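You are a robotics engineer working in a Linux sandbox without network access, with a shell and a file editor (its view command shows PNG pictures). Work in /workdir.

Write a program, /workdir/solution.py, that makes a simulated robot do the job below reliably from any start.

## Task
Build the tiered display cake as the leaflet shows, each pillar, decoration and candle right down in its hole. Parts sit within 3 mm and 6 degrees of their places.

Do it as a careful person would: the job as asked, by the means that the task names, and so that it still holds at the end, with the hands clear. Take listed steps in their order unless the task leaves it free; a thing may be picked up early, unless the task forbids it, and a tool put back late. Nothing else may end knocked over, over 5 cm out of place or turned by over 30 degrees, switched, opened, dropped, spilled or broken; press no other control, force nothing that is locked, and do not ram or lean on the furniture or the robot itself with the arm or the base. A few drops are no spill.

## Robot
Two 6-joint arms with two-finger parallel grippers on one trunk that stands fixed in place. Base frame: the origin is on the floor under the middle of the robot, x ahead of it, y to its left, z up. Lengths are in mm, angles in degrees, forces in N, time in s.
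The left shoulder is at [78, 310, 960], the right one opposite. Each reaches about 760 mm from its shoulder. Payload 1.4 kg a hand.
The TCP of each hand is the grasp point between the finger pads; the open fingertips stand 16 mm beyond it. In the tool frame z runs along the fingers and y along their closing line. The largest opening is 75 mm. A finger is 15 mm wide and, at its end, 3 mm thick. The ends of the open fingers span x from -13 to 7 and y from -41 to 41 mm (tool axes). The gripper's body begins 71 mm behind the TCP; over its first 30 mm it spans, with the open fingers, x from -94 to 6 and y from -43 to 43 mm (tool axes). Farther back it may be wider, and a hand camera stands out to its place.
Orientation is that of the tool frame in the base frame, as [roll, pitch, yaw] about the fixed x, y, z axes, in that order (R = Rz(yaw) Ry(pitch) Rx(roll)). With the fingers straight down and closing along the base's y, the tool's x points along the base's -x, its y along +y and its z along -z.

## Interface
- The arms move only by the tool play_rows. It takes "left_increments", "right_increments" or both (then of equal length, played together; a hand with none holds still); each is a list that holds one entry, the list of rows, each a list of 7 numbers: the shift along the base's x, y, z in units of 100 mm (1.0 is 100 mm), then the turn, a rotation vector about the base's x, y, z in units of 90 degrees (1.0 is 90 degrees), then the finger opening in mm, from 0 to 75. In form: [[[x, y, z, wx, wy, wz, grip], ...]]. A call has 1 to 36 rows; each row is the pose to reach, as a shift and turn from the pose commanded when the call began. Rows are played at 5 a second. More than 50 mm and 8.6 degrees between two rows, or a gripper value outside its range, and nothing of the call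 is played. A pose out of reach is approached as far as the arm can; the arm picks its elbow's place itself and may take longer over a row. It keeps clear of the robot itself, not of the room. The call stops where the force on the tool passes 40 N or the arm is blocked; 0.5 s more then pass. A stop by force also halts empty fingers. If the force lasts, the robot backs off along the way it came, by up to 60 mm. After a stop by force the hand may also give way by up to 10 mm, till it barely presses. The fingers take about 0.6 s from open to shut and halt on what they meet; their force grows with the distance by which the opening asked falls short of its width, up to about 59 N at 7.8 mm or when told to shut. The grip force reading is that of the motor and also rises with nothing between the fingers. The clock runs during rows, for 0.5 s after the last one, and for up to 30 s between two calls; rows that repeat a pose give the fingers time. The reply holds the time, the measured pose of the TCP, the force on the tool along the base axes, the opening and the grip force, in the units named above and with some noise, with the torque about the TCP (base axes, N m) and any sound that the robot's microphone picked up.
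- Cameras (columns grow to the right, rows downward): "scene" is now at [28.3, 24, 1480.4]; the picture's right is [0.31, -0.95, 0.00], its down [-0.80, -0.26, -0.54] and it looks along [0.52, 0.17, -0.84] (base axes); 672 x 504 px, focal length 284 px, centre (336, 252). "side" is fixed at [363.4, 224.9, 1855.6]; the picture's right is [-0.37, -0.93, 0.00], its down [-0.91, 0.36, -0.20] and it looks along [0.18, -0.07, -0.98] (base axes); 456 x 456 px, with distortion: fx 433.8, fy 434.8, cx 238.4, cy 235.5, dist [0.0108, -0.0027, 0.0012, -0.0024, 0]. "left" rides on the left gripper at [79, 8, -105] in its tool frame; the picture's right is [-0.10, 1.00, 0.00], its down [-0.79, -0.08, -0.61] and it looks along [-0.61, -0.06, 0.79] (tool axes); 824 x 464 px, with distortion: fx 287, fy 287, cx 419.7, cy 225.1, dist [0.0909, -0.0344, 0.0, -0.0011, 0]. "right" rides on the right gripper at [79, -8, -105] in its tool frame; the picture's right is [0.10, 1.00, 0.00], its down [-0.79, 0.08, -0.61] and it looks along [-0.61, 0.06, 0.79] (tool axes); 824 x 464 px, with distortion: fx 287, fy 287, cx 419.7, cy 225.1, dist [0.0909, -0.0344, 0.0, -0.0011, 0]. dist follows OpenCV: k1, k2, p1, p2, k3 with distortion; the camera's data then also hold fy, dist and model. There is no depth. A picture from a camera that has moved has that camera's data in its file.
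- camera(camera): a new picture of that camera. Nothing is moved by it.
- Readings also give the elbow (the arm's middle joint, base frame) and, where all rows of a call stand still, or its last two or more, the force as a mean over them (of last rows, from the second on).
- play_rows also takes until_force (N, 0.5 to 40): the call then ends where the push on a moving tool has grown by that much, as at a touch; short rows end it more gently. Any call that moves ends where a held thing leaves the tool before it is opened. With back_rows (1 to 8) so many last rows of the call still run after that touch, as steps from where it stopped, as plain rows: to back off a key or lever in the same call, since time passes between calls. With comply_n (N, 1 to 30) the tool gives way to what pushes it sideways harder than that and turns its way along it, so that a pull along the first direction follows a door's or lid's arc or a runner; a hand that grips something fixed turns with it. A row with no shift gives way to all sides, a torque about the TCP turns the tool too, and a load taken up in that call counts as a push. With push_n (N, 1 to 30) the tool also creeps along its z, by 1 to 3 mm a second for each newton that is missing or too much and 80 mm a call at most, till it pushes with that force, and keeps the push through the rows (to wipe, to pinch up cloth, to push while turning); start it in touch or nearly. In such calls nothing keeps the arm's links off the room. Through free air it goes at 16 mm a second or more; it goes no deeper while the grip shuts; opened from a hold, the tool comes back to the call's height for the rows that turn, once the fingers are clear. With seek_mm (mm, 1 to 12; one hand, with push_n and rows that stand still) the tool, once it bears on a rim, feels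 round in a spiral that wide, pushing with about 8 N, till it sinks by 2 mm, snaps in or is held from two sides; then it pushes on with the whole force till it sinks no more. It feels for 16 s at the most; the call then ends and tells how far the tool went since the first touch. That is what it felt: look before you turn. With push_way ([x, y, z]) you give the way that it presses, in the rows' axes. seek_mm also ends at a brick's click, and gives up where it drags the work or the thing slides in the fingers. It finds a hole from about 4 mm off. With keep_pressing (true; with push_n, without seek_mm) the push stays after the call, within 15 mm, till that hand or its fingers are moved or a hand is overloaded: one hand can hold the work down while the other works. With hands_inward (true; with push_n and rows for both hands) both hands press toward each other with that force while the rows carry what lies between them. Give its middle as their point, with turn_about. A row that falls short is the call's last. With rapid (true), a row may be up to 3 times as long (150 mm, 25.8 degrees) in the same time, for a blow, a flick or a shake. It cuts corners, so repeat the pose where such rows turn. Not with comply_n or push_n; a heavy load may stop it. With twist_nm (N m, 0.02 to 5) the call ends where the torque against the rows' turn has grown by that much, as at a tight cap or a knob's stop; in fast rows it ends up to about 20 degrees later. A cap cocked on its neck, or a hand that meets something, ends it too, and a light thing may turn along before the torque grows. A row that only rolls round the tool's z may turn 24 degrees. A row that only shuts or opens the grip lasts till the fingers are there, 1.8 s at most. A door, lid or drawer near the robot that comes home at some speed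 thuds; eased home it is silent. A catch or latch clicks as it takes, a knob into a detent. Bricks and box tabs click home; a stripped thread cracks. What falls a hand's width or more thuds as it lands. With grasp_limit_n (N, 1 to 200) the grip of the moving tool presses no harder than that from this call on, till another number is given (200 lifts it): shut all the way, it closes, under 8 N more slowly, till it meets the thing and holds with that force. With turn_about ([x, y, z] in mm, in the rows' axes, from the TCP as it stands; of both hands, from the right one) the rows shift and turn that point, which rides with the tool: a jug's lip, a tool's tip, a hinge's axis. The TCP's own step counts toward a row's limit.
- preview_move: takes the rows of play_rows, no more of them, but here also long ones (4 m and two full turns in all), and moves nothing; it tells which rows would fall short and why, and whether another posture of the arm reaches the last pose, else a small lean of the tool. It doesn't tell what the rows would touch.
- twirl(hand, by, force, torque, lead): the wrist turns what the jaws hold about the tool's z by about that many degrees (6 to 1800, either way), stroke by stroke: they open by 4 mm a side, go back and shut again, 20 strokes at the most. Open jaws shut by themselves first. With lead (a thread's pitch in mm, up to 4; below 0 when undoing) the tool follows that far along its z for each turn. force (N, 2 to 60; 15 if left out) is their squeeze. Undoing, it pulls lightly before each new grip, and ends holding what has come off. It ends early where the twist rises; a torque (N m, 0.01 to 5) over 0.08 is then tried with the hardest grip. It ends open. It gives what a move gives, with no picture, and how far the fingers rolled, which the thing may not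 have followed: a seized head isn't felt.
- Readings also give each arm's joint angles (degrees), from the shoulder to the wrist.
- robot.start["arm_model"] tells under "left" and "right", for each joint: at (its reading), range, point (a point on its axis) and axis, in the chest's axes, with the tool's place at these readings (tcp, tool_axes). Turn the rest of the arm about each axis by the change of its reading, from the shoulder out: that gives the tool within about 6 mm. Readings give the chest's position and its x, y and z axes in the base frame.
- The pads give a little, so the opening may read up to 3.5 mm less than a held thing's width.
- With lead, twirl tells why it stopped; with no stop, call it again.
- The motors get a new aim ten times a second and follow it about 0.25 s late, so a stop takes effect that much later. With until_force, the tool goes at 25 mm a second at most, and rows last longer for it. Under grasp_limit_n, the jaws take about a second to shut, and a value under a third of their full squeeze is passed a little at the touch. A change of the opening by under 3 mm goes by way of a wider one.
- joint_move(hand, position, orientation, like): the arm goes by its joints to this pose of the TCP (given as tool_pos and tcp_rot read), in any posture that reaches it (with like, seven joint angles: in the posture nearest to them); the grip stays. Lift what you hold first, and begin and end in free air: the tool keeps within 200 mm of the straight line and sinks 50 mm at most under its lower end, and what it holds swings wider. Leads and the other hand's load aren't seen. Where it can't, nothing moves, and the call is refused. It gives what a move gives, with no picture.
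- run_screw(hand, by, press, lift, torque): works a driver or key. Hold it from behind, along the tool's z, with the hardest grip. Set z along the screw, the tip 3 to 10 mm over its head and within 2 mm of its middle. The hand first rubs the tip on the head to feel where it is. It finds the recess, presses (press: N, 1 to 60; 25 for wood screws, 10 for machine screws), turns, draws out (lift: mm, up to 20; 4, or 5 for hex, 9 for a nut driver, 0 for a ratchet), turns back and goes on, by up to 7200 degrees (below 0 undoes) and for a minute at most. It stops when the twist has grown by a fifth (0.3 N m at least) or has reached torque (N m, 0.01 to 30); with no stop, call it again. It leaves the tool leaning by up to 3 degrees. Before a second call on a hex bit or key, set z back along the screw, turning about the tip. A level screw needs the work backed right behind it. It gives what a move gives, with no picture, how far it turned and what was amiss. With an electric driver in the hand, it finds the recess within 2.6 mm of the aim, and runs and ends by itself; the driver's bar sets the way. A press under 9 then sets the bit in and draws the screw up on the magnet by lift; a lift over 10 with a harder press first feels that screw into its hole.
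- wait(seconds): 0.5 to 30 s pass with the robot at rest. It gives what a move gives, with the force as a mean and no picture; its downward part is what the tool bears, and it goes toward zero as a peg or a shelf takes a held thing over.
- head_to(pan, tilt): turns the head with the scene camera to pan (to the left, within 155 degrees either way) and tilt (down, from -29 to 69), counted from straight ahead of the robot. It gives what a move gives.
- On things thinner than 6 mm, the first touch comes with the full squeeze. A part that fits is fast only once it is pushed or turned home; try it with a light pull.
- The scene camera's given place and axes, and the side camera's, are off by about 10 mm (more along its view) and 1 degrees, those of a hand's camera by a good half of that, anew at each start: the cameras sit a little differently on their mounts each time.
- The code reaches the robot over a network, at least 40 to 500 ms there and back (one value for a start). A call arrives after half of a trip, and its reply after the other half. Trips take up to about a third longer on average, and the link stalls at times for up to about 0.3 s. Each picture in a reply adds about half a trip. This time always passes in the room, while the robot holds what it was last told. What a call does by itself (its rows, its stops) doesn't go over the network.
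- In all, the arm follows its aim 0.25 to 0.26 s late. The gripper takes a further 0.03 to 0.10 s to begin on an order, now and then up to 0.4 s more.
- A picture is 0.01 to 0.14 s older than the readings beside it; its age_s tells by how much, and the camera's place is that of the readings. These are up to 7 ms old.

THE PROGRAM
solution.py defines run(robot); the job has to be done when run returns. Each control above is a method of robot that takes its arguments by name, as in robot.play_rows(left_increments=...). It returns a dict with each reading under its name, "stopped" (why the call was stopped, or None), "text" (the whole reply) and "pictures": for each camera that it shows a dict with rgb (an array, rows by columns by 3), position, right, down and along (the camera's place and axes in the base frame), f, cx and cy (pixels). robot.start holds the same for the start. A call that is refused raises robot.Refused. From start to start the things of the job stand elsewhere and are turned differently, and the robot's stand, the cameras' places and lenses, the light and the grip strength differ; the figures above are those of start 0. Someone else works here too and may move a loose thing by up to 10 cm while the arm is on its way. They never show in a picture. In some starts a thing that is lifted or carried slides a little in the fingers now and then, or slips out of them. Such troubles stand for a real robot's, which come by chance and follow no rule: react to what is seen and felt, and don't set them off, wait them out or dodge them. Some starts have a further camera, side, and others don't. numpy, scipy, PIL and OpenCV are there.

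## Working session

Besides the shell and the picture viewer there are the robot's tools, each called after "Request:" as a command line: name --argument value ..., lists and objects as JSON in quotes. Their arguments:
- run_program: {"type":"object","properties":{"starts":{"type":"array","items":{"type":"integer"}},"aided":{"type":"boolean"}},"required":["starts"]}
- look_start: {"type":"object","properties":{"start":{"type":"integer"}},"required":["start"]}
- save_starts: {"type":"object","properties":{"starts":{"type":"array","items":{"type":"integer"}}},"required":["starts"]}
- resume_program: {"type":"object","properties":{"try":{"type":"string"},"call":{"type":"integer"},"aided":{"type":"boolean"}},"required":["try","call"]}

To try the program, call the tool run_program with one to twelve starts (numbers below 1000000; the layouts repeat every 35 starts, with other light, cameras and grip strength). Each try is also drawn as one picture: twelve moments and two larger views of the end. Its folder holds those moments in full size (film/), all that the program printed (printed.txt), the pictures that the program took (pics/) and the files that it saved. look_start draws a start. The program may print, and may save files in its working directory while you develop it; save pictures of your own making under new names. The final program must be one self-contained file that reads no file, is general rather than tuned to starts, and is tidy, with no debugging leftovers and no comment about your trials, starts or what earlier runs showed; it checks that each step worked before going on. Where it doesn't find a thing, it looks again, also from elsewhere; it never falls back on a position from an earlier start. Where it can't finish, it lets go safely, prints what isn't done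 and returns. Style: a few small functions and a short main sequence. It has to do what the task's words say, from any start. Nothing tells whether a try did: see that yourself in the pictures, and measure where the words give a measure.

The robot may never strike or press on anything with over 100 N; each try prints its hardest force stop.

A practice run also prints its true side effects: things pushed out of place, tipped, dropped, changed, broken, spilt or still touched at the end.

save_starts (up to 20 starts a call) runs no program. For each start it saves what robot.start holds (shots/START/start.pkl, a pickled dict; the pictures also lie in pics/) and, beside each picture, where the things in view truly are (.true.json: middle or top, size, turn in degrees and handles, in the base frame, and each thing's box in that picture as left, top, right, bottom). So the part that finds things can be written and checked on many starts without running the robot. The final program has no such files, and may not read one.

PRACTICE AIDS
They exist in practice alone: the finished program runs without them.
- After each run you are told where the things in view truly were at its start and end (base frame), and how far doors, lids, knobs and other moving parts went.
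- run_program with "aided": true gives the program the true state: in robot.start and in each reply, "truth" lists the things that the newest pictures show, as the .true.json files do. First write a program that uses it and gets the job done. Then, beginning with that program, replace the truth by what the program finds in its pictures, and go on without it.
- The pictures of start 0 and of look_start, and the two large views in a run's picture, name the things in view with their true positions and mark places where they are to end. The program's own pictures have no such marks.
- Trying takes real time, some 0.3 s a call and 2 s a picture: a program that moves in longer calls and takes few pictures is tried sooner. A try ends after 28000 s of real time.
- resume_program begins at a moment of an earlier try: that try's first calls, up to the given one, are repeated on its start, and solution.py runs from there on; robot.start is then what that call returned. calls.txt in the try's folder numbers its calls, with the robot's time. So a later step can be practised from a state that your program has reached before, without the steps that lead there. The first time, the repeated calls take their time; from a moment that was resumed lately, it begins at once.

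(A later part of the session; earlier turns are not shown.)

```bash
cd /workdir; ls; ls src w; wc -l src/*.py w/*.py; cat src/a_geometry.py src/b_shapes.py
```

```text
pics
runs
shots
solution.py
src
start0
w
src:
a_geometry.py
b_shapes.py
c_vision.py
d_hand.py
e_kinematics.py
f_arm.py

w:
a.png
aik.py
b.png
base.py
c.png
crop.py
dev.py
err.pkl
eyes.pkl
fing.pkl
fingers.py
geo.py
kin.py
lib.py
m.py
mont.py
rackposes.pkl
rackposes2.pkl
scene.pkl
scene.py
side0.png
side1.png
side2.png
study.py
t.py
tierposes.pkl
tile.py
   85 src/a_geometry.py
  128 src/b_shapes.py
  168 src/c_vision.py
   40 src/d_hand.py
   33 src/e_kinematics.py
   99 src/f_arm.py
   22 w/aik.py
   35 w/base.py
   10 w/crop.py
   10 w/dev.py
   66 w/fingers.py
   22 w/geo.py
   20 w/kin.py
   82 w/lib.py
   12 w/m.py
   14 w/mont.py
   53 w/scene.py
   37 w/study.py
    6 w/t.py
   14 w/tile.py
  956 total
import cv2
import numpy as np
from scipy.spatial import ConvexHull
from scipy.spatial.transform import Rotation

# ---------------------------------------------------------------- geometry
# Poses are 4 x 4 matrices; lengths are in mm and angles in degrees.

UP = np.array([0.0, 0.0, 1.0])


def pose(place=(0, 0, 0), turn=(0, 0, 0)):
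    """The pose with this origin and this rotation vector."""
    result = np.eye(4)
    result[:3, :3] = Rotation.from_rotvec(turn, degrees=True).as_matrix()
    result[:3, 3] = place
    return result


def upright(place, yaw=0.0):
    return pose(place, (0, 0, yaw))


def tool_pose(place, heading, lean):
    """The fingers close level and lean from straight down toward the heading."""
    return upright(place, heading) @ pose(turn=(0, 180 - lean, 0))


def inverse(frame):
    return np.linalg.inv(frame)


def apply(frame, points):
    return np.asarray(points, float) @ frame[:3, :3].T + frame[:3, 3]


def origin(frame):
    return frame[:3, 3].copy()


def shifted(frame, by):
    return pose(by) @ frame


def nudged(frame, step):
    """The frame shifted by step[:3] and turned about its origin by step[3:]."""
    result = pose(turn=step[3:]) @ frame
    result[:3, 3] = frame[:3, 3] + step[:3]
    return result


def step_between(start, end):
    turn = Rotation.from_matrix(end[:3, :3] @ start[:3, :3].T).as_rotvec(degrees=True)
    return np.r_[origin(end) - origin(start), turn]


def unit(vectors):
    vectors = np.asarray(vectors, float)
    return vectors / np.maximum(np.linalg.norm(vectors, axis=-1, keepdims=True), 1e-9)


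def length(vector):
    return float(np.linalg.norm(vector))


def bearing(vector):
    return float(np.degrees(np.arctan2(vector[1], vector[0])))


def yaw_of(frame):
    return bearing(frame[:3, 0])


def angle_between(a, b):
    return float(np.degrees(np.arccos(np.clip(unit(a) @ unit(b), -1, 1))))


def wrapped(angle, period=360):
    return (angle + period / 2) % period - period / 2


def circle(count):
    angles = np.linspace(0, 2 * np.pi, count, endpoint=False)
    return np.c_[np.cos(angles), np.sin(angles), np.zeros(count)]


# ---------------------------------------------------------------- shapes
# A shape gives its outline as seen from an eye: rows of point, tangent, outward
# direction and colour. A colour is a mix of red, green and blue that is high inside.

DARK = (-0.4, -0.5, -0.2)
LIGHT = (0.3, 0.4, 0.3)
GOLD = (0.15, 0.85, -1.0)
RED = (1.0, -2.0, 0.6)
TEAL = (-1.0, 0.6, 0.4)
PURPLE = (0.0, -1.0, 1.0)
PINK = (0.9, -1.6, 0.7)
WOOD = (1.2, 0.0, -1.4)


def outline_rows(points, tangents, outward, colour):
    return np.hstack(np.broadcast_arrays(points, tangents, outward, np.asarray(colour, float)))


class Ring:
    """A level circle drawn on a surface, such as the mouth of a hole."""

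    def __init__(self, centre, radius, colour, outward=None, spacing=1.2):
        radial = circle(int(np.clip(2 * np.pi * radius / spacing, 20, 120)))
        self.rows = outline_rows(np.add(centre, radius * radial), np.cross(UP, radial),
                                 radial if outward is None else outward, colour)

    def outline(self, eye):
        return self.rows


class Edges:
    """Straight edges, each given as (from, to, outward)."""

    def __init__(self, edges, colour, spacing=4.0):
        rows = []
        for start, end, outward in edges:
            along = np.subtract(end, start)
            count = max(2, int(length(along) / spacing))
            points = start + np.outer((np.arange(count) + 0.5) / count, along)
            rows.append(outline_rows(points, unit(along), outward, colour))
        self.rows = np.vstack(rows)

    def outline(self, eye):
        return self.rows


class Lathe:
    """A solid of revolution, given from the bottom up as (height, radius)."""

    def __init__(self, profile, colour, spacing=1.5):
        self.z, self.r = np.array(profile, float).T
        self.colour = colour
        rise, spread = np.diff(self.z), np.diff(self.r)
        normals = unit(np.c_[rise, -spread])
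        flank = []
        for i in np.flatnonzero(rise > 0.2):
            count = max(1, round(np.hypot(rise[i], spread[i]) / spacing))
            for share in (np.arange(count) + 0.5) / count:
                flank.append((self.z[i] + share * rise[i], self.r[i] + share * spread[i], *normals[i]))
        self.flank = np.array(flank)
        corners = unit(np.vstack([(0, -1), normals]) + np.vstack([normals, (0, 1)]))
        rims = []
        for z, r, (out, up) in zip(self.z, self.r, corners):
            radial = circle(int(np.clip(2 * np.pi * r / spacing, 8, 120)))
            rims.append(outline_rows(r * radial + z * UP, np.cross(UP, radial), out * radial + up * UP, colour or DARK))
        self.rims = np.vstack(rims)

    def outline(self, eye):
        if self.colour is None:
            return np.zeros((0, 12))
        z, r, out, up = self.flank.T
        cosine = (r * out - (eye[2] - z) * up) / (out * max(np.hypot(*eye[:2]), 1e-6))
        rows = [self.rims]
        for side in (-1, 1):
            angle = np.arctan2(eye[1], eye[0]) + side * np.arccos(np.clip(cosine, -1, 1))
            radial = np.c_[np.cos(angle), np.sin(angle), 0 * angle]
            normal = radial * out[:, None] + np.outer(up, UP)
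            rows.append(outline_rows(radial * r[:, None] + np.outer(z, UP), np.cross(normal, np.cross(UP, radial)),
                                     normal, self.colour)[abs(cosine) < 1])
        rows = np.vstack(rows)
        return rows[~self.hides(eye, eye + 3 * (rows[:, :3] + 0.2 * rows[:, 6:9] - eye))]

    def hides(self, eye, points):
        """Whether the solid lies between the eye and each point."""
        keep = np.diff(self.z) > 1e-3
        z0, z1, r0, r1 = self.z[:-1][keep], self.z[1:][keep], self.r[:-1][keep], self.r[1:][keep]
        way = points - eye
        climb = np.where(abs(way[:, 2:]) < 1e-6, 1e-6, way[:, 2:])
        ends = (z0 - eye[2]) / climb, (z1 - eye[2]) / climb
        first, last = np.maximum(np.minimum(*ends), 0), np.minimum(np.maximum(*ends), 1)
        slope = (r1 - r0) / (z1 - z0)
        radius, growth = r0 + slope * (eye[2] - z0), slope * climb
        a = (way[:, :2] ** 2).sum(1, keepdims=True) - growth ** 2
        b = (way[:, :2] @ eye[:2])[:, None] - radius * growth
        c = eye[:2] @ eye[:2] - radius ** 2
        nearest = np.clip(-b / np.where(a > 1e-9, a, 1e-9), first, last)
        gap = np.min([(a * t + 2 * b) * t + c for t in (first, nearest, last)], axis=0)
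        return ((gap < 0) & (first < last)).any(1)


class Block:
    """A convex solid that hides what is behind it."""

    def __init__(self, corners):
        self.corners = np.array(corners, float)
        self.planes = ConvexHull(self.corners).equations

    def outline(self, eye):
        return np.zeros((0, 12))

    def hides(self, eye, points):
        height = self.planes[:, :3] @ eye + self.planes[:, 3]
        climb = (points - eye) @ self.planes[:, :3].T
        crossing = -height / np.where(abs(climb) < 1e-9, 1e-9, climb)
        enter = np.where(climb < 0, crossing, 0).max(1)
        leave = np.where(climb >= 0, crossing, 1).min(1)
        return np.maximum(enter, 0) < np.minimum(leave, 1)


def placed(shapes, frame=np.eye(4)):
    """A model is a list of (shape, pose)."""
    return [(shape, frame) for shape in shapes]


def moved(model, frame):
    return [(shape, frame @ local) for shape, local in model]
```

```bash
cd /workdir; cat src/c_vision.py src/d_hand.py src/e_kinematics.py src/f_arm.py
```

```text
# ---------------------------------------------------------------- vision

def camera_pose(picture):
    """Where a picture's own data put its camera."""
    left, _, right = np.linalg.svd(np.array([picture[axis] for axis in ('right', 'down', 'along')]).T)
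    frame = pose(picture['position'])
    frame[:3, :3] = left @ right
    return frame


class Shot:
    """A picture and the pose of its camera."""

    def __init__(self, picture, frame, balance=1.0):
        self.rgb = picture['rgb'].astype(np.float32) * np.float32(balance)
        self.smooth = cv2.GaussianBlur(self.rgb, (0, 0), 0.7)
        self.frame = frame
        self.focal = np.array([picture['f'], picture.get('fy', picture['f'])])
        self.centre = np.array([picture['cx'], picture['cy']])
        self.dist = np.array(picture.get('dist', np.zeros(5)), float)
        self.size = np.array(self.rgb.shape[1::-1])

    @property
    def eye(self):
        return origin(self.frame)

    def project(self, points):
        local = (np.atleast_2d(points) - self.eye) @ self.frame[:3, :3]
        x, y = (local[:, :2] / np.maximum(local[:, 2:], 1e-3)).T
        k1, k2, p1, p2, _ = self.dist
        square = np.minimum(x * x + y * y, 3.2)
        scale = 1 + k1 * square + k2 * square ** 2
        bent = np.c_[x * scale + 2 * p1 * x * y + p2 * (square + 2 * x * x),
                     y * scale + p1 * (square + 2 * y * y) + 2 * p2 * x * y]
        return bent * self.focal + self.centre

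    def rays(self, pixels):
        plain = (np.array(pixels, float).reshape(-1, 1, 2) - self.centre) / self.focal
        plain = cv2.undistortPoints(plain, np.eye(3), self.dist).reshape(-1, 2)
        return unit(np.c_[plain, np.ones(len(plain))] @ self.frame[:3, :3].T)

    def on_level(self, pixels, height):
        rays = self.rays(pixels)
        return self.eye + rays * ((height - self.eye[2]) / np.minimum(rays[:, 2:], -1e-3))

    def shows(self, pixels, margin=3):
        return ((pixels > margin) & (pixels < self.size - 1 - margin)).all(-1)

    def colours(self, pixels):
        flat = np.ascontiguousarray(pixels, np.float32).reshape(len(pixels), -1, 2)
        found = cv2.remap(self.smooth, flat, None, cv2.INTER_LINEAR, borderMode=cv2.BORDER_REPLICATE)
        return found.reshape(*pixels.shape[:-1], 3)


def hidden(shot, points, model, but=None):
    """Which points lie behind a solid of the model."""
    result = np.zeros(len(points), bool)
    for index, (shape, frame) in enumerate(model):
        if index != but and hasattr(shape, 'hides') and len(points):
            back = inverse(frame)
            result |= shape.hides(apply(back, shot.eye), apply(back, points))
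    return result


def visible_outline(shot, model, screens=()):
    """Points on the model's visible outline, with their pixels, outward normals and colours."""
    rows, owners = [], []
    for index, (shape, frame) in enumerate(model):
        local = shape.outline(apply(inverse(frame), shot.eye))
        rows.append(np.c_[apply(frame, local[:, :3]), local[:, 3:6] @ frame[:3, :3].T,
                          local[:, 6:9] @ frame[:3, :3].T, local[:, 9:]])
        owners += [index] * len(local)
    rows, owners = np.vstack(rows), np.array(owners, int)
    inside = shot.shows(shot.project(rows[:, :3]), 5)
    rows, owners = rows[inside], owners[inside]
    probes = rows[:, :3] + 1.5 * unit(shot.eye - rows[:, :3])
    seen = ~hidden(shot, probes, screens)
    for index, solid in enumerate(model):
        others = seen & (owners != index)
        seen[others] = ~hidden(shot, probes[others], [solid])
    rows = rows[seen]
    points = rows[:, :3]
    pixels = shot.project(points)
    tangents = unit(shot.project(points + 0.1 * rows[:, 3:6]) - pixels)
    normals = np.c_[tangents[:, 1], -tangents[:, 0]]
    normals *= np.sign(((shot.project(points + 0.1 * rows[:, 6:9]) - pixels) * normals).sum(1, keepdims=True))
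    return points, pixels, normals, rows[:, 9:]


def edge_profiles(shot, pixels, normals, colours, offsets):
    """How sharply each point's colour falls off, at these offsets along its normal."""
    spots = pixels[:, None] + offsets[None, :, None] * normals[:, None]
    fall = shot.colours(spots - normals[:, None]) - shot.colours(spots + normals[:, None])
    return np.einsum('nkc,nc->nk', fall, colours)


def find_edges(shot, pixels, normals, colours, reach):
    """The offset and strength of the best edge near each outline point."""
    offsets = np.arange(-reach, reach + 0.1, 0.5)
    fall = edge_profiles(shot, pixels, normals, colours, offsets)
    peaks = (fall[:, 1:-1] >= fall[:, :-2]) & (fall[:, 1:-1] > fall[:, 2:])
    score = peaks * fall[:, 1:-1] * np.exp(-0.7 * (offsets[1:-1] / reach) ** 2)
    best, row = score.argmax(1) + 1, np.arange(len(fall))
    before, at, after = fall[row, best - 1], fall[row, best], fall[row, best + 1]
    finer = np.clip(0.5 * (before - after) / np.minimum(before - 2 * at + after, -1e-6), -1, 1)
    return offsets[best] + 0.5 * finer, np.where(score.max(1) > 0, at, 0)


def best_shift(shot, pixels, normals, colours, reach):
    """The shift in the picture that lays most of an outline on edges of its colour."""
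    pick = np.linspace(0, len(pixels) - 1, min(len(pixels), 260)).astype(int)
    pixels, normals, colours = pixels[pick], normals[pick], colours[pick]
    centre = np.zeros(2)
    for span, stride in ((reach, 3.0), (3, 1.0)):
        line = np.arange(-span, span + 0.1, stride)
        shifts = centre + np.stack(np.meshgrid(line, line), -1).reshape(-1, 2)
        spots, across = pixels[:, None] + shifts[None], normals[:, None] * (stride + 0.5)
        fall = np.einsum('nkc,nc->nk', shot.colours(spots - across) - shot.colours(spots + across), colours)
        centre = shifts[np.clip(fall, -8, 30).sum(0).argmax()]
    return centre


def pixel_jacobian(shot, points, pixels, frame):
    """How the pixels move with each of the six parts of a nudge of the frame."""
    motions = [np.broadcast_to(axis, points.shape) for axis in np.eye(3)]
    motions += [np.radians(np.cross(axis, points - origin(frame))) for axis in np.eye(3)]
    return np.stack([(shot.project(points + 0.01 * motion) - pixels) / 0.01 for motion in motions], -1)


def spread(place, tilt, yaw):
    """The covariance of a guessed pose."""
    return np.diag(np.r_[np.broadcast_to(place, 3), tilt, tilt, yaw].astype(float) ** 2)


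class Fit:
    """A model's pose in a shot, its covariance, and the share of its outline that lies on edges."""

    def __init__(self, frame, doubt, share, count):
        self.frame, self.doubt, self.share, self.count = frame, doubt, share, count


def fit(shot, model, guess, doubt, screens=(), search=0, reaches=(10, 7, 5, 3.5, 2.5, 2.5)):
    """Moves a model from its guessed pose till its outline lies on the picture's edges."""
    frame, prior = guess, np.linalg.inv(doubt)
    information, share = prior, 0.0
    for reach in ((search, *reaches) if search else reaches):
        points, pixels, normals, colours = visible_outline(shot, moved(model, frame), screens)
        if len(points) < 12:
            return Fit(guess, doubt, 0.0, 0)
        jacobian = pixel_jacobian(shot, points, pixels, frame)
        if reach == search:
            mean = jacobian.mean(0)
            gain = doubt @ mean.T @ np.linalg.inv(mean @ doubt @ mean.T + np.eye(2))
            frame = nudged(frame, gain @ best_shift(shot, pixels, normals, colours, search))
            continue
        jacobian = np.einsum('nik,ni->nk', jacobian, normals)
        offsets, strength = find_edges(shot, pixels, normals, colours, reach)
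        trust = np.clip((strength - 3) / 12, 0, 1)
        step, pull = np.zeros(6), prior @ step_between(frame, guess)
        for scale in (reach / 2, reach / 3, reach / 4, reach / 4):
            weights = trust / (1 + ((offsets - jacobian @ step) / scale) ** 2) ** 2 / (2 + 2 * scale ** 2)
            information = prior + jacobian.T @ (jacobian * weights[:, None])
            step = np.linalg.solve(information, pull + jacobian.T @ (weights * offsets))
        frame = nudged(frame, step)
        share = float(np.mean((strength > 6) & (abs(offsets - jacobian @ step) < 1.3)))
    return Fit(frame, np.linalg.inv(information), share, len(points))


# ---------------------------------------------------------------- the hand
# In the tool frame; y counts outward from a finger's pad.

FINGER_BACK = [(6.1, 0, 15.8), (6.3, 2.6, 16), (6.4, 7.5, -11.3), (6.5, 23.5, -49.4)]
FINGER_PAD = [(6.1, 0, 15.8), (-4.7, 0, 16.2), (-16.6, 0, 2.1), (-44.6, 0, -37.8)]
FINGER_SOLIDS = [
    [(7, -0.4, 16.8), (7, 3.4, 16.8), (-5.3, -0.4, 16.8), (-5.3, 3.4, 16.8),
     (7, -0.4, -11.3), (7, 8.3, -11.3), (-27, -0.4, -11.3), (-27, 8.3, -11.3)],
    [(7, -0.4, -11.3), (7, 8.3, -11.3), (-27, -0.4, -11.3), (-27, 8.3, -11.3),
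     (7, -0.4, -54), (7, 26.5, -54), (-59, -0.4, -54), (-59, 26.5, -54)],
    [(x, y, z) for x, z in ((7, -54), (-59, -54), (7, -71), (-94, -71)) for y in (-0.4, 26.5)]]
PALM = [(x, y, z) for x in (-94, 9) for y in (-50, 50) for z in (-60, -105)]


def on_finger(points, side, gap):
    return (np.array(points, float) + (0, gap / 2, 0)) * (1, side, 1)


def finger_edges(gap):
    edges = []
    for side in (-1, 1):
        back, pad = on_finger(FINGER_BACK, side, gap), on_finger(FINGER_PAD, side, gap)
        edges += [(back[0], back[1], (1, 0, 1))]
        edges += [(a, b, (0, side, 0)) for a, b in zip(back[1:], back[2:])]
        edges += [(a, b, (0, -side, 0)) for a, b in zip(pad, pad[1:])]
    return placed([Edges(edges, DARK, 1.0)])


def hand_solids(gap):
    return placed([Block(on_finger(solid, side, gap)) for solid in FINGER_SOLIDS for side in (-1, 1)] + [Block(PALM)])


def camera_on_tool(picture, stated, gap):
    """The hand camera's true pose on the tool, from where it sees the open fingers."""
    shot, model = Shot(picture, stated), finger_edges(gap)
    fits = [fit(shot, model, pose(depth * stated[:3, 2]), spread(7, 0.5, 0.5), search=40,
                reaches=(14, 10, 7, 5, 3, 2, 2)) for depth in (0, -8, 8)]
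    best = max(fits, key=lambda found: found.share)
    return inverse(best.frame) @ stated, best.share

# ---------------------------------------------------------------- kinematics
# Joints: swing, shoulder, elbow, wrist pitch, wrist yaw, roll.

UPPER_ARM, FOREARM, WRIST_LINK, SHOULDER_OFFSET = 264.0, 252.3, 74.0, 20.0
WRIST_IN_TOOL = np.array([-44.0, 0.0, -166.4])


def arm_joints(base, tool):
    """The joint angles for a tool pose, and how far the arm is from its limits there."""
    wrist, x, z = apply(tool, WRIST_IN_TOOL) - base, tool[:3, 0], tool[:3, 2]
    swing = np.arctan2(wrist[1], wrist[0])
    ahead = np.array([np.cos(swing), np.sin(swing), 0])
    across = np.cross(UP, ahead)
    pitch = np.arctan2(z @ ahead, z[2]) % (2 * np.pi)
    out = wrist @ ahead - SHOULDER_OFFSET - WRIST_LINK * np.sin(pitch)
    high = wrist[2] - WRIST_LINK * np.cos(pitch)
    span = np.hypot(out, high)
    elbow = np.arccos(np.clip((span ** 2 - UPPER_ARM ** 2 - FOREARM ** 2) / (2 * UPPER_ARM * FOREARM), -1, 1))
    shoulder = np.arctan2(out, high) - np.arctan2(FOREARM * np.sin(elbow), UPPER_ARM + FOREARM * np.cos(elbow))
    unrolled = np.cross(across, ahead * np.sin(pitch) + UP * np.cos(pitch))
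    joints = np.degrees([swing, shoulder, elbow, pitch - shoulder - elbow, np.arcsin(np.clip(z @ across, -1, 1)),
                         np.arctan2(np.cross(unrolled, x) @ z, unrolled @ x)])
    return joints, min(UPPER_ARM + FOREARM - span, *(3 * ((88, 88, 118) - abs(joints[3:] - (13.8, 0, 0)))))


def arm_tool(base, joints):
    """The tool pose for these joint angles."""
    frame = upright(base, joints[0]) @ pose((SHOULDER_OFFSET, 0, 0))
    for angle, link in zip(joints[1:4], (UPPER_ARM, FOREARM, WRIST_LINK)):
        frame = frame @ pose(turn=(0, angle, 0)) @ pose((0, 0, link))
    return frame @ pose(turn=(-joints[4], 0, 0)) @ pose(turn=(0, 0, joints[5])) @ pose(-WRIST_IN_TOOL)


# ---------------------------------------------------------------- the arms

FRICTION = np.array([0.25, 0.9, 0.7, 0.55, 0.48, 0.37])    # how far a joint trails its command
ROW_MM, ROW_DEGREES, MOST_ROWS = 30.0, 4.5, 36


def plain_numbers(values):
    return np.asarray(values, float).tolist()


def straight_path(start, goal, pace=ROW_MM):
    step = step_between(start, goal)
    count = int(max(1, np.ceil(length(step[:3]) / pace), np.ceil(length(step[3:]) / ROW_DEGREES)))
    return [nudged(start, step * (k + 1) / count) for k in range(count)]


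class Arm:
    """One arm. It leads each joint by its friction, so that the tool arrives where it is sent."""

    def __init__(self, robot, side):
        self.robot, self.side = robot, side
        self.base = np.array([60.0, 300.0 if side == 'left' else -300.0, 960.0])
        self.read(robot.start)
        self.command, self.opening = self.tool, 75.0
        self.lead_up, self.lead_down = FRICTION.copy(), -FRICTION
        self.camera = inverse(self.tool) @ camera_pose(robot.start['pictures'][side])

    def read(self, reply):
        self.tool = pose(reply[f'{self.side}_tool_pos'])
        self.tool[:3, :3] = Rotation.from_euler('xyz', reply[f'{self.side}_tcp_rot'], degrees=True).as_matrix()
        self.gap = reply[f'{self.side}_finger_gap']
        self.force = np.array(reply[f'{self.side}_contact_force'])

    def joints(self, tool):
        return arm_joints(self.base, tool)[0]

    def slack(self, tool):
        return arm_joints(self.base, tool)[1]

    def jump(self, goal):
        """Goes by the joints, which also puts the command on a known pose."""
        turn = Rotation.from_matrix(goal[:3, :3]).as_euler('xyz', degrees=True)
        self.read(self.robot.joint_move(hand=self.side, position=plain_numbers(origin(goal)),
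                                        orientation=plain_numbers(turn)))
        self.command = goal

    def play(self, commands, **options):
        """Plays these commanded poses; tells whether all of them were played."""
        for first in range(0, len(commands), MOST_ROWS):
            part = commands[first:first + MOST_ROWS]
            rows = [plain_numbers([*step_between(self.command, goal) / np.repeat([100, 90], 3), self.opening])
                    for goal in part]
            reply = self.robot.play_rows(**{f'{self.side}_increments': [rows]}, **options)
            self.read(reply)
            self.reply = reply
            self.command = self.tool if reply['stopped'] else part[-1]
            if reply['stopped']:
                return False
        return True

    def follow(self, path, **options):
        """Takes the tool through these poses."""
        before = self.joints(self.tool)
        last, aim, commands = before, self.joints(self.command), []
        for goal in path:
            wanted = self.joints(goal)
            change, last = wanted - last, wanted
            aim = np.where(abs(change) < 0.02, aim + change, wanted + np.where(change > 0, self.lead_up, self.lead_down))
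            commands += straight_path(commands[-1] if commands else self.command, arm_tool(self.base, aim), 45)
        done = self.play(commands + commands[-1:], **options)
        if done:
            self.learn_friction(self.joints(self.tool) - before, change)
        return done

    def learn_friction(self, travel, last_change):
        lead = self.joints(self.command) - self.joints(self.tool)
        rose, fell = (travel > 0.1) & (last_change > 0), (travel < -0.1) & (last_change < 0)
        self.lead_up = np.select([rose, fell], [lead, lead + 2 * FRICTION], np.maximum(self.lead_up, lead))
        self.lead_down = np.select([fell, rose], [lead, lead - 2 * FRICTION], np.minimum(self.lead_down, lead))

    def move(self, *goals, pace=ROW_MM, **options):
        path = [self.tool]
        for goal in goals:
            path += straight_path(path[-1], goal, pace)
        return self.follow(path[1:], **options)

    def grip(self, opening, **options):
        self.opening = float(np.clip(opening, 0, 75))
        self.play([self.command] * 2, **options)

    def picture(self):
        return self.robot.camera(camera=self.side)['pictures'][self.side]

    def look(self):
        shot = Shot(self.picture(), self.tool @ self.camera)
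        shot.hand = moved(hand_solids(self.gap), self.tool)
        return shot
```

```bash
cd /workdir; cat w/dev.py w/lib.py w/study.py; sed -n '/^def run/,$p' solution.py
```

```text
import pickle, time
def LOG(*a):
    with np.printoptions(suppress=True,precision=2,linewidth=200): print(*a,file=open('log.txt','a'))
SHOTS=[]
def keep(arm,name):
    p=arm.picture(); SHOTS.append(dict(name=name,side=arm.side,pic=p,tool=arm.tool,camera=arm.camera,gap=arm.gap)); pickle.dump(SHOTS,open('shots.pkl','wb'))
    s=Shot(p,arm.tool@arm.camera); s.hand=moved(hand_solids(arm.gap),arm.tool); return s
def calib(arm):
    arm.jump(tool_pose((520,450 if arm.side=='left' else -330,1100),0,70)); arm.camera,sh=camera_on_tool(arm.picture(),arm.camera,75); LOG('calib',sh)
import glob,json,pickle,sys,os,time
_src=''.join(open(f).read() for f in sorted(glob.glob('/workdir/src/[a-y]_*.py')))
exec(compile(_src,'src','exec'),globals())
from scipy.optimize import least_squares
np.set_printoptions(suppress=True,linewidth=200,precision=2)
def load(path):
    c=json.load(open(path[:-4]+'.json')); c['rgb']=cv2.imread(path)[...,::-1].copy()
    for k in ('position','right','down','along'): c[k]=np.array(c[k],float)
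    return c
def draw(shot,pts,box=None,sc=3,cols=((0,255,0),(255,0,255),(0,255,255),(255,255,0)),rot=True,label=None):
    """pts: list of pixel arrays; box in upright coordinates"""
    im=np.clip(shot.rgb,0,255).astype(np.uint8)[...,::-1]
    if rot: im=im[::-1,::-1]; pts=[shot.size-1-p for p in pts]
    if box is None:
        a=np.vstack(pts); box=[*np.maximum(a.min(0)-15,0).astype(int),*np.minimum(a.max(0)+15,shot.size).astype(int)]
    im=cv2.resize(np.ascontiguousarray(im[box[1]:box[3],box[0]:box[2]]),None,fx=sc,fy=sc,interpolation=cv2.INTER_CUBIC)
    for k,p in enumerate(pts):
        for u in (p-box[:2]+.5)*sc-.5: cv2.circle(im,tuple(int(v) for v in np.round(u*8)),8 if sc>=2 else 5,cols[k%len(cols)],-1,cv2.LINE_AA,3)
    if label: cv2.putText(im,str(label),(3,14),0,0.5,(0,255,255),1)
    return im
def sheet(ims,out='/workdir/w/a.png',width=1800):
    rows=[[]]; w=0
    for i in ims:
        i=i[:,:width]
        if w+i.shape[1]>width: rows.append([]); w=0
        rows[-1].append(i); w+=i.shape[1]
    R=[]
    for r in rows:
        h=max(i.shape[0] for i in r); x=np.hstack([np.pad(i,((0,h-i.shape[0]),(0,0),(0,0))) for i in r]); R.append(x)
    W=max(x.shape[1] for x in R)
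    cv2.imwrite(out,np.vstack([np.pad(x,((0,0),(0,W-x.shape[1]),(0,0))) for x in R]))
def tool_of(rep,side):
    T=pose(rep[side+'_tool_pos']); T[:3,:3]=Rotation.from_euler('xyz',rep[side+'_tcp_rot'],degrees=True).as_matrix(); return T
EYES=pickle.load(open('/workdir/w/eyes.pkl','rb'))
def hshot(e,start,side=None):
    side=side or e.get('side','left'); T=tool_of(e['rep'],side); s=Shot(e['pic'],T@EYES[start,side]); s.tool=T; s.gap=e['rep'][side+'_finger_gap']; s.hand=moved(hand_solids(s.gap),T); return s
def fshot(path,start,gap=75):
    """from a saved picture file"""
    p=load(path); side='left' if 'left' in os.path.basename(path) else 'right'
    st=pickle.load(open(f'/workdir/shots/{start}/start.pkl','rb')); C=inverse(tool_of(st,side))@camera_pose(st['pictures'][side])
    T=camera_pose(p)@inverse(C); s=Shot(p,T@EYES[start,side]); s.tool=T; s.gap=gap; s.hand=moved(hand_solids(gap),T); return s
def truth(start):
    return json.load(open(f'/workdir/shots/{start}/pics/000_scene.true.json'))
from scipy.spatial import cKDTree
def side_view(shot,F,z0,z1,rr,sc=7,gain=1.0):
    e=apply(inverse(F),shot.eye); u=unit(np.array([-e[1],e[0],0]))
    zs=np.arange(z1,z0,-1/sc); rs=np.arange(-rr,rr,1/sc)
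    pts=zs[:,None,None]*UP+rs[None,:,None]*u
    pix=shot.project(apply(F,pts.reshape(-1,3))).reshape(len(zs),len(rs),2).astype(np.float32)
    im=np.clip(cv2.remap(shot.rgb,pix,None,cv2.INTER_CUBIC)*gain,0,255).astype(np.uint8)[...,::-1].copy(); o=im.copy()
    for z in range(int(np.ceil(z0/5))*5,int(z1),5):
        y=int(round((z1-z)*sc)); cv2.line(o,(0,y),(im.shape[1],y),(255,255,0),1)
    for r in range(-int(rr/5)*5,int(rr)+1,5):
        x=int(round((r+rr)*sc)); cv2.line(o,(x,0),(x,im.shape[0]),(255,255,0) if r else (0,255,255),1)
    im=cv2.addWeighted(im,.75,o,.25,0)
    for z in range(int(np.ceil(z0/10))*10,int(z1),10): cv2.putText(im,str(z),(0,int((z1-z)*sc)),0,.4,(0,255,255),1)
    cv2.putText(im,'el %d'%np.degrees(np.arctan2(e[2]-(z0+z1)/2,np.hypot(*e[:2]))),(25,12),0,.4,(0,255,255),1)
    return im
def refine(build,x0,sig,shots,frames,doubt=spread(3,1,1),reaches=(4,3,2,2,2),names=None):
    """joint fit of shape parameters and poses"""
    x=np.array(x0,float); n=len(x); G=list(frames); frames=list(frames); sig=np.broadcast_to(sig,n).astype(float); m=len(shots)
    for reach in reaches:
        N=n+6*m; H=np.zeros((N,N)); g=np.zeros(N); H[:n,:n]=np.diag(1/sig**2); g[:n]=(x0-x)/sig**2; res=[]
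        M=build(x); MP=[build(x+0.08*np.eye(n)[k]) for k in range(n)]
        for i,(sh,F) in enumerate(zip(shots,frames)):
            scr=getattr(sh,'hand',())
            pts,pix,nor,col=visible_outline(sh,moved(M,F),scr); off,st=find_edges(sh,pix,nor,col,reach)
            J=np.zeros((len(pts),N)); J[:,n+6*i:n+6*i+6]=np.einsum('nik,ni->nk',pixel_jacobian(sh,pts,pix,F),nor)
            for k in range(n):
                _,p2,n2,_=visible_outline(sh,moved(MP[k],F),scr); d,j=cKDTree(np.c_[p2,n2*3]).query(np.c_[pix,nor*3])
                J[:,k]=np.where(d<3,np.clip(((p2[j]-pix)*unit(nor+n2[j])).sum(1)/0.08,-6,6),0)
            w=np.clip((st-3)/12,0,1)/(1+(off/(reach/3))**2)**2; res.append(off[st>6])
            H+=J.T@(J*w[:,None]); g+=J.T@(w*off); s=slice(n+6*i,n+6*i+6); D=np.linalg.inv(doubt); H[s,s]+=D; g[s]+=D@step_between(F,G[i])
        d=np.linalg.solve(H,g); x=x+d[:n]; frames=[nudged(F,d[n+6*i:n+6*i+6]) for i,F in enumerate(frames)]
    sd=np.sqrt(np.diag(np.linalg.inv(H)))[:n]
    print('median res %.2f'%np.median(abs(np.concatenate(res))),' '.join(f'{names[k] if names else k}={x[k]:.1f}({sd[k]:.1f})' for k in range(n)))
    return x,frames
def kept(run):
    out={}
    for e in pickle.load(open(glob.glob(f'/workdir/runs/{run}*')[0]+'/shots.pkl','rb')):
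        s=Shot(e['pic'],e['tool']@e['camera']); s.tool=e['tool']; s.gap=e['gap']; s.hand=moved(hand_solids(s.gap),s.tool); s.side=e['side']; out[e['name']]=s
    return out
from lib import *
def surf(corners,d=3.5):
    H=ConvexHull(corners); out=[]
    for s in H.simplices:
        a,b,c=H.points[s]; n=int(max(length(a-b),length(a-c),length(b-c))/d)+1
        for i in range(n+1):
            for j in range(n+1-i): out.append(a+(b-a)*i/n+(c-a)*j/n)
    out=np.array(out); _,k=np.unique(np.round(out/d*1.2),axis=0,return_index=True); return np.vstack([out[k],corners])
FS=[[(6.3,0,16),(6.3,2.6,16),(-4.7,0,16),(-4.7,2.6,16),(6.4,0,-11.3),(6.4,7.5,-11.3),(-26,0,-11.3),(-26,7.5,-11.3)],
    [(6.4,0,-11.3),(6.4,7.5,-11.3),(-26,0,-11.3),(-26,7.5,-11.3),(6.5,0,-53),(6.5,25,-53),(-57,0,-53),(-57,25,-53)],
    [(x,y,z) for x,z in((6.5,-53),(-57,-53),(6.5,-71),(-94,-71)) for y in (0,25)]]
FP=np.vstack([surf(np.array(FS[0],float),2.5),surf(np.array(FS[1],float),4),surf(np.array(FS[2],float),7)])
box=lambda x,y,z:np.array([(a,b,c) for a in x for b in y for c in z],float)
BODY=np.vstack([surf(box((-94,6.5),(-43,43),(-63,-101)),9),surf(box((-77,-11),(-33,33),(-101,-190)),12),surf(box((66,96),(-6,22),(-125,-93)),5),surf(box((-10,79),(2,14),(-135,-112)),7)])
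def hand(gap): return np.vstack([on_finger(FP,1,gap),on_finger(FP,-1,gap),BODY])
def clear(P,cyl):
    c=np.array(cyl,float); dr=np.hypot(P[...,0,None]-c[:,0],P[...,1,None]-c[:,1])-c[:,2]; dz=np.maximum(c[:,3]-P[...,2,None],P[...,2,None]-c[:,4])
    return (np.hypot(np.maximum(dr,0),np.maximum(dz,0))+np.minimum(np.maximum(dr,dz),0)).min((-1,-2))
pill=[q for a in(-33,33) for b in(-33,33) for q in((a,b,8.4,0,50),(a,b,11.5,51,60))]
LOW=[(0,0,97,-70,0),(0,0,11,0,30),(0,0,17,0,5),(0,0,4,30,42)]+pill
UPP=[(0,0,97,-70,0),(0,0,58,60,121),(0,0,28,121,166)]
B=np.array([60,300,960.])
cases={'rose':(76,LOW,32+4,12,[0,8,15]),'holder':(43,UPP,18+4,121+11,[0,9]),'candle':(43,UPP,8+6,121+55,[0])}
g=np.array([0,0,10.])
for name,(rad,obs,gap,hg,lifts) in cases.items():
  HP=hand(gap)-g
  for pos,b in (('far',0),('left',90),('right',-90),('near',180),('far-l',45),('far-r',-45)):
    if name=='candle' and pos not in('far',): continue
    p=upright((0,0,0),b)[:3,0]*rad
    o=obs if abs(b)!=45 else [(*(upright((0,0,0),45)[:2,:2]@c[:2]),*c[2:]) for c in obs]
    for lift in lifts:
      hs=np.arange(-120,121,10); ls=np.arange(0,71,5); T=[tool_pose(p+UP*(hg+lift),h,l) for h in hs for l in ls]
      cl=np.array([clear(apply(t,HP),o) for t in T]); line=''
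      for cx in (480,520,560,600,650):
        ok=np.array([arm_joints(B,shifted(t@pose(-g),(cx,185,822)))[1]>10 and arm_joints(B,shifted(t@pose(-g),(cx,185,842)))[1]>5 for t in T])
        k=np.where(ok,np.minimum(cl,30)-1e-3*np.tile(ls,len(hs)),-99).argmax(); line+=' | %d: %5.1f h%4d l%2d'%(cx,cl[k] if ok[k] else -99,hs[k//len(ls)],ls[k%len(ls)])
      print('%-6s %-5s lift%2d'%(name,pos,lift),line,flush=True)
def run(robot):
    L,R=Arm(robot,'left'),Arm(robot,'right'); calib(L); calib(R)
    rng=np.random.default_rng(1); D=[]
    def cmd(q): return arm_tool(L.base,q)
    def dither(q,a0,a1,n,q1=None):
        q1=q if q1 is None else q1
        seq=[q+(q1-q)*min(1,(k+1)/(n*.7))+FRICTION*S*a*(-1)**k for k,a in enumerate(np.linspace(a0,a1,n))]+[q1,q1]
        L.play([cmd(s) for s in seq])
    S=np.array([1,1,-1,1,1,1])
    for p,h,l in (((560,200,900),-15,35),((640,150,1000),-20,50)):
        G=tool_pose(p,h,l); L.move(G)
        for name,(a0,a1,n) in dict(a=(2.2,.3,16),b=(1.6,.5,16),c=(1.8,.4,30),d=(1.2,.5,12)).items():
            for k in range(7):
                g=nudged(G,np.r_[rng.normal(size=3)*4,0,0,0]); q=L.joints(g); dither(q,a0,a1,n); D.append((p,name,step_between(g,L.tool),L.joints(L.tool)-q))
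        for k in range(5):
            g=nudged(G,np.r_[rng.normal(size=3)*4,0,0,0]); q=L.joints(g); dither(q,1.8,.4,20); T=L.tool; q0=L.joints(T)
            L.play([cmd(q+np.array([0,1,0,0,0,0])*v) for v in (.5,.9,1.2,1.5,1.8,2.1,2.1)]); D.append((p,'j2',step_between(T,L.tool),L.joints(L.tool)-q0))
        for f in (1.0,1.4):
          for k in range(5):
            g=nudged(G,np.r_[rng.normal(size=3)*4,0,0,0]); q=L.joints(g); dither(q,1.8,.4,20); T=L.tool; q0=L.joints(T); q1=L.joints(shifted(g,(0,0,-12)))
            L.play([cmd(q+(q1-q)*(k+1)/10+FRICTION*S*f*(-1)**k*(k<9)) for k in range(10)]); D.append((p,f'desc{f}',step_between(T,L.tool),L.joints(L.tool)-q0))
    pickle.dump(D,open('D.pkl','wb'))
    # turn the cake
    R.move(tool_pose((400,-100,950),20,30)); R.move(tool_pose((400,-30,880),50,45))
    C=np.array([552.,175,0])
    def rim(b,z,l=42): return tool_pose(C+upright((0,0,0),b)[:3,0]*-110.5+(0,0,z),b,l)
    for push in (10,20):
        L.move(rim(-30,900)); L.move(rim(-30,800)); keep(L,f'a{push}'); keep(R,f'ra{push}'); L.move(rim(-30,778),pace=8)
        L.play([L.command]*6,push_n=push,push_way=[0,0,-1]); LOG(L.reply['text']); keep(L,f'b{push}')
        z=origin(L.command)[2]; c0=L.command
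        turn=lambda a: pose(C)@upright((0,0,0),a)@pose(-C)@c0
        L.play([turn(a) for a in np.arange(2,51,2)],push_n=push,push_way=[0,0,-1]); LOG(L.reply['text']); keep(L,f'c{push}'); keep(R,f'rc{push}')
        L.play([shifted(L.command,(0,0,20*k)) for k in range(1,6)]); L.jump(L.tool)
```

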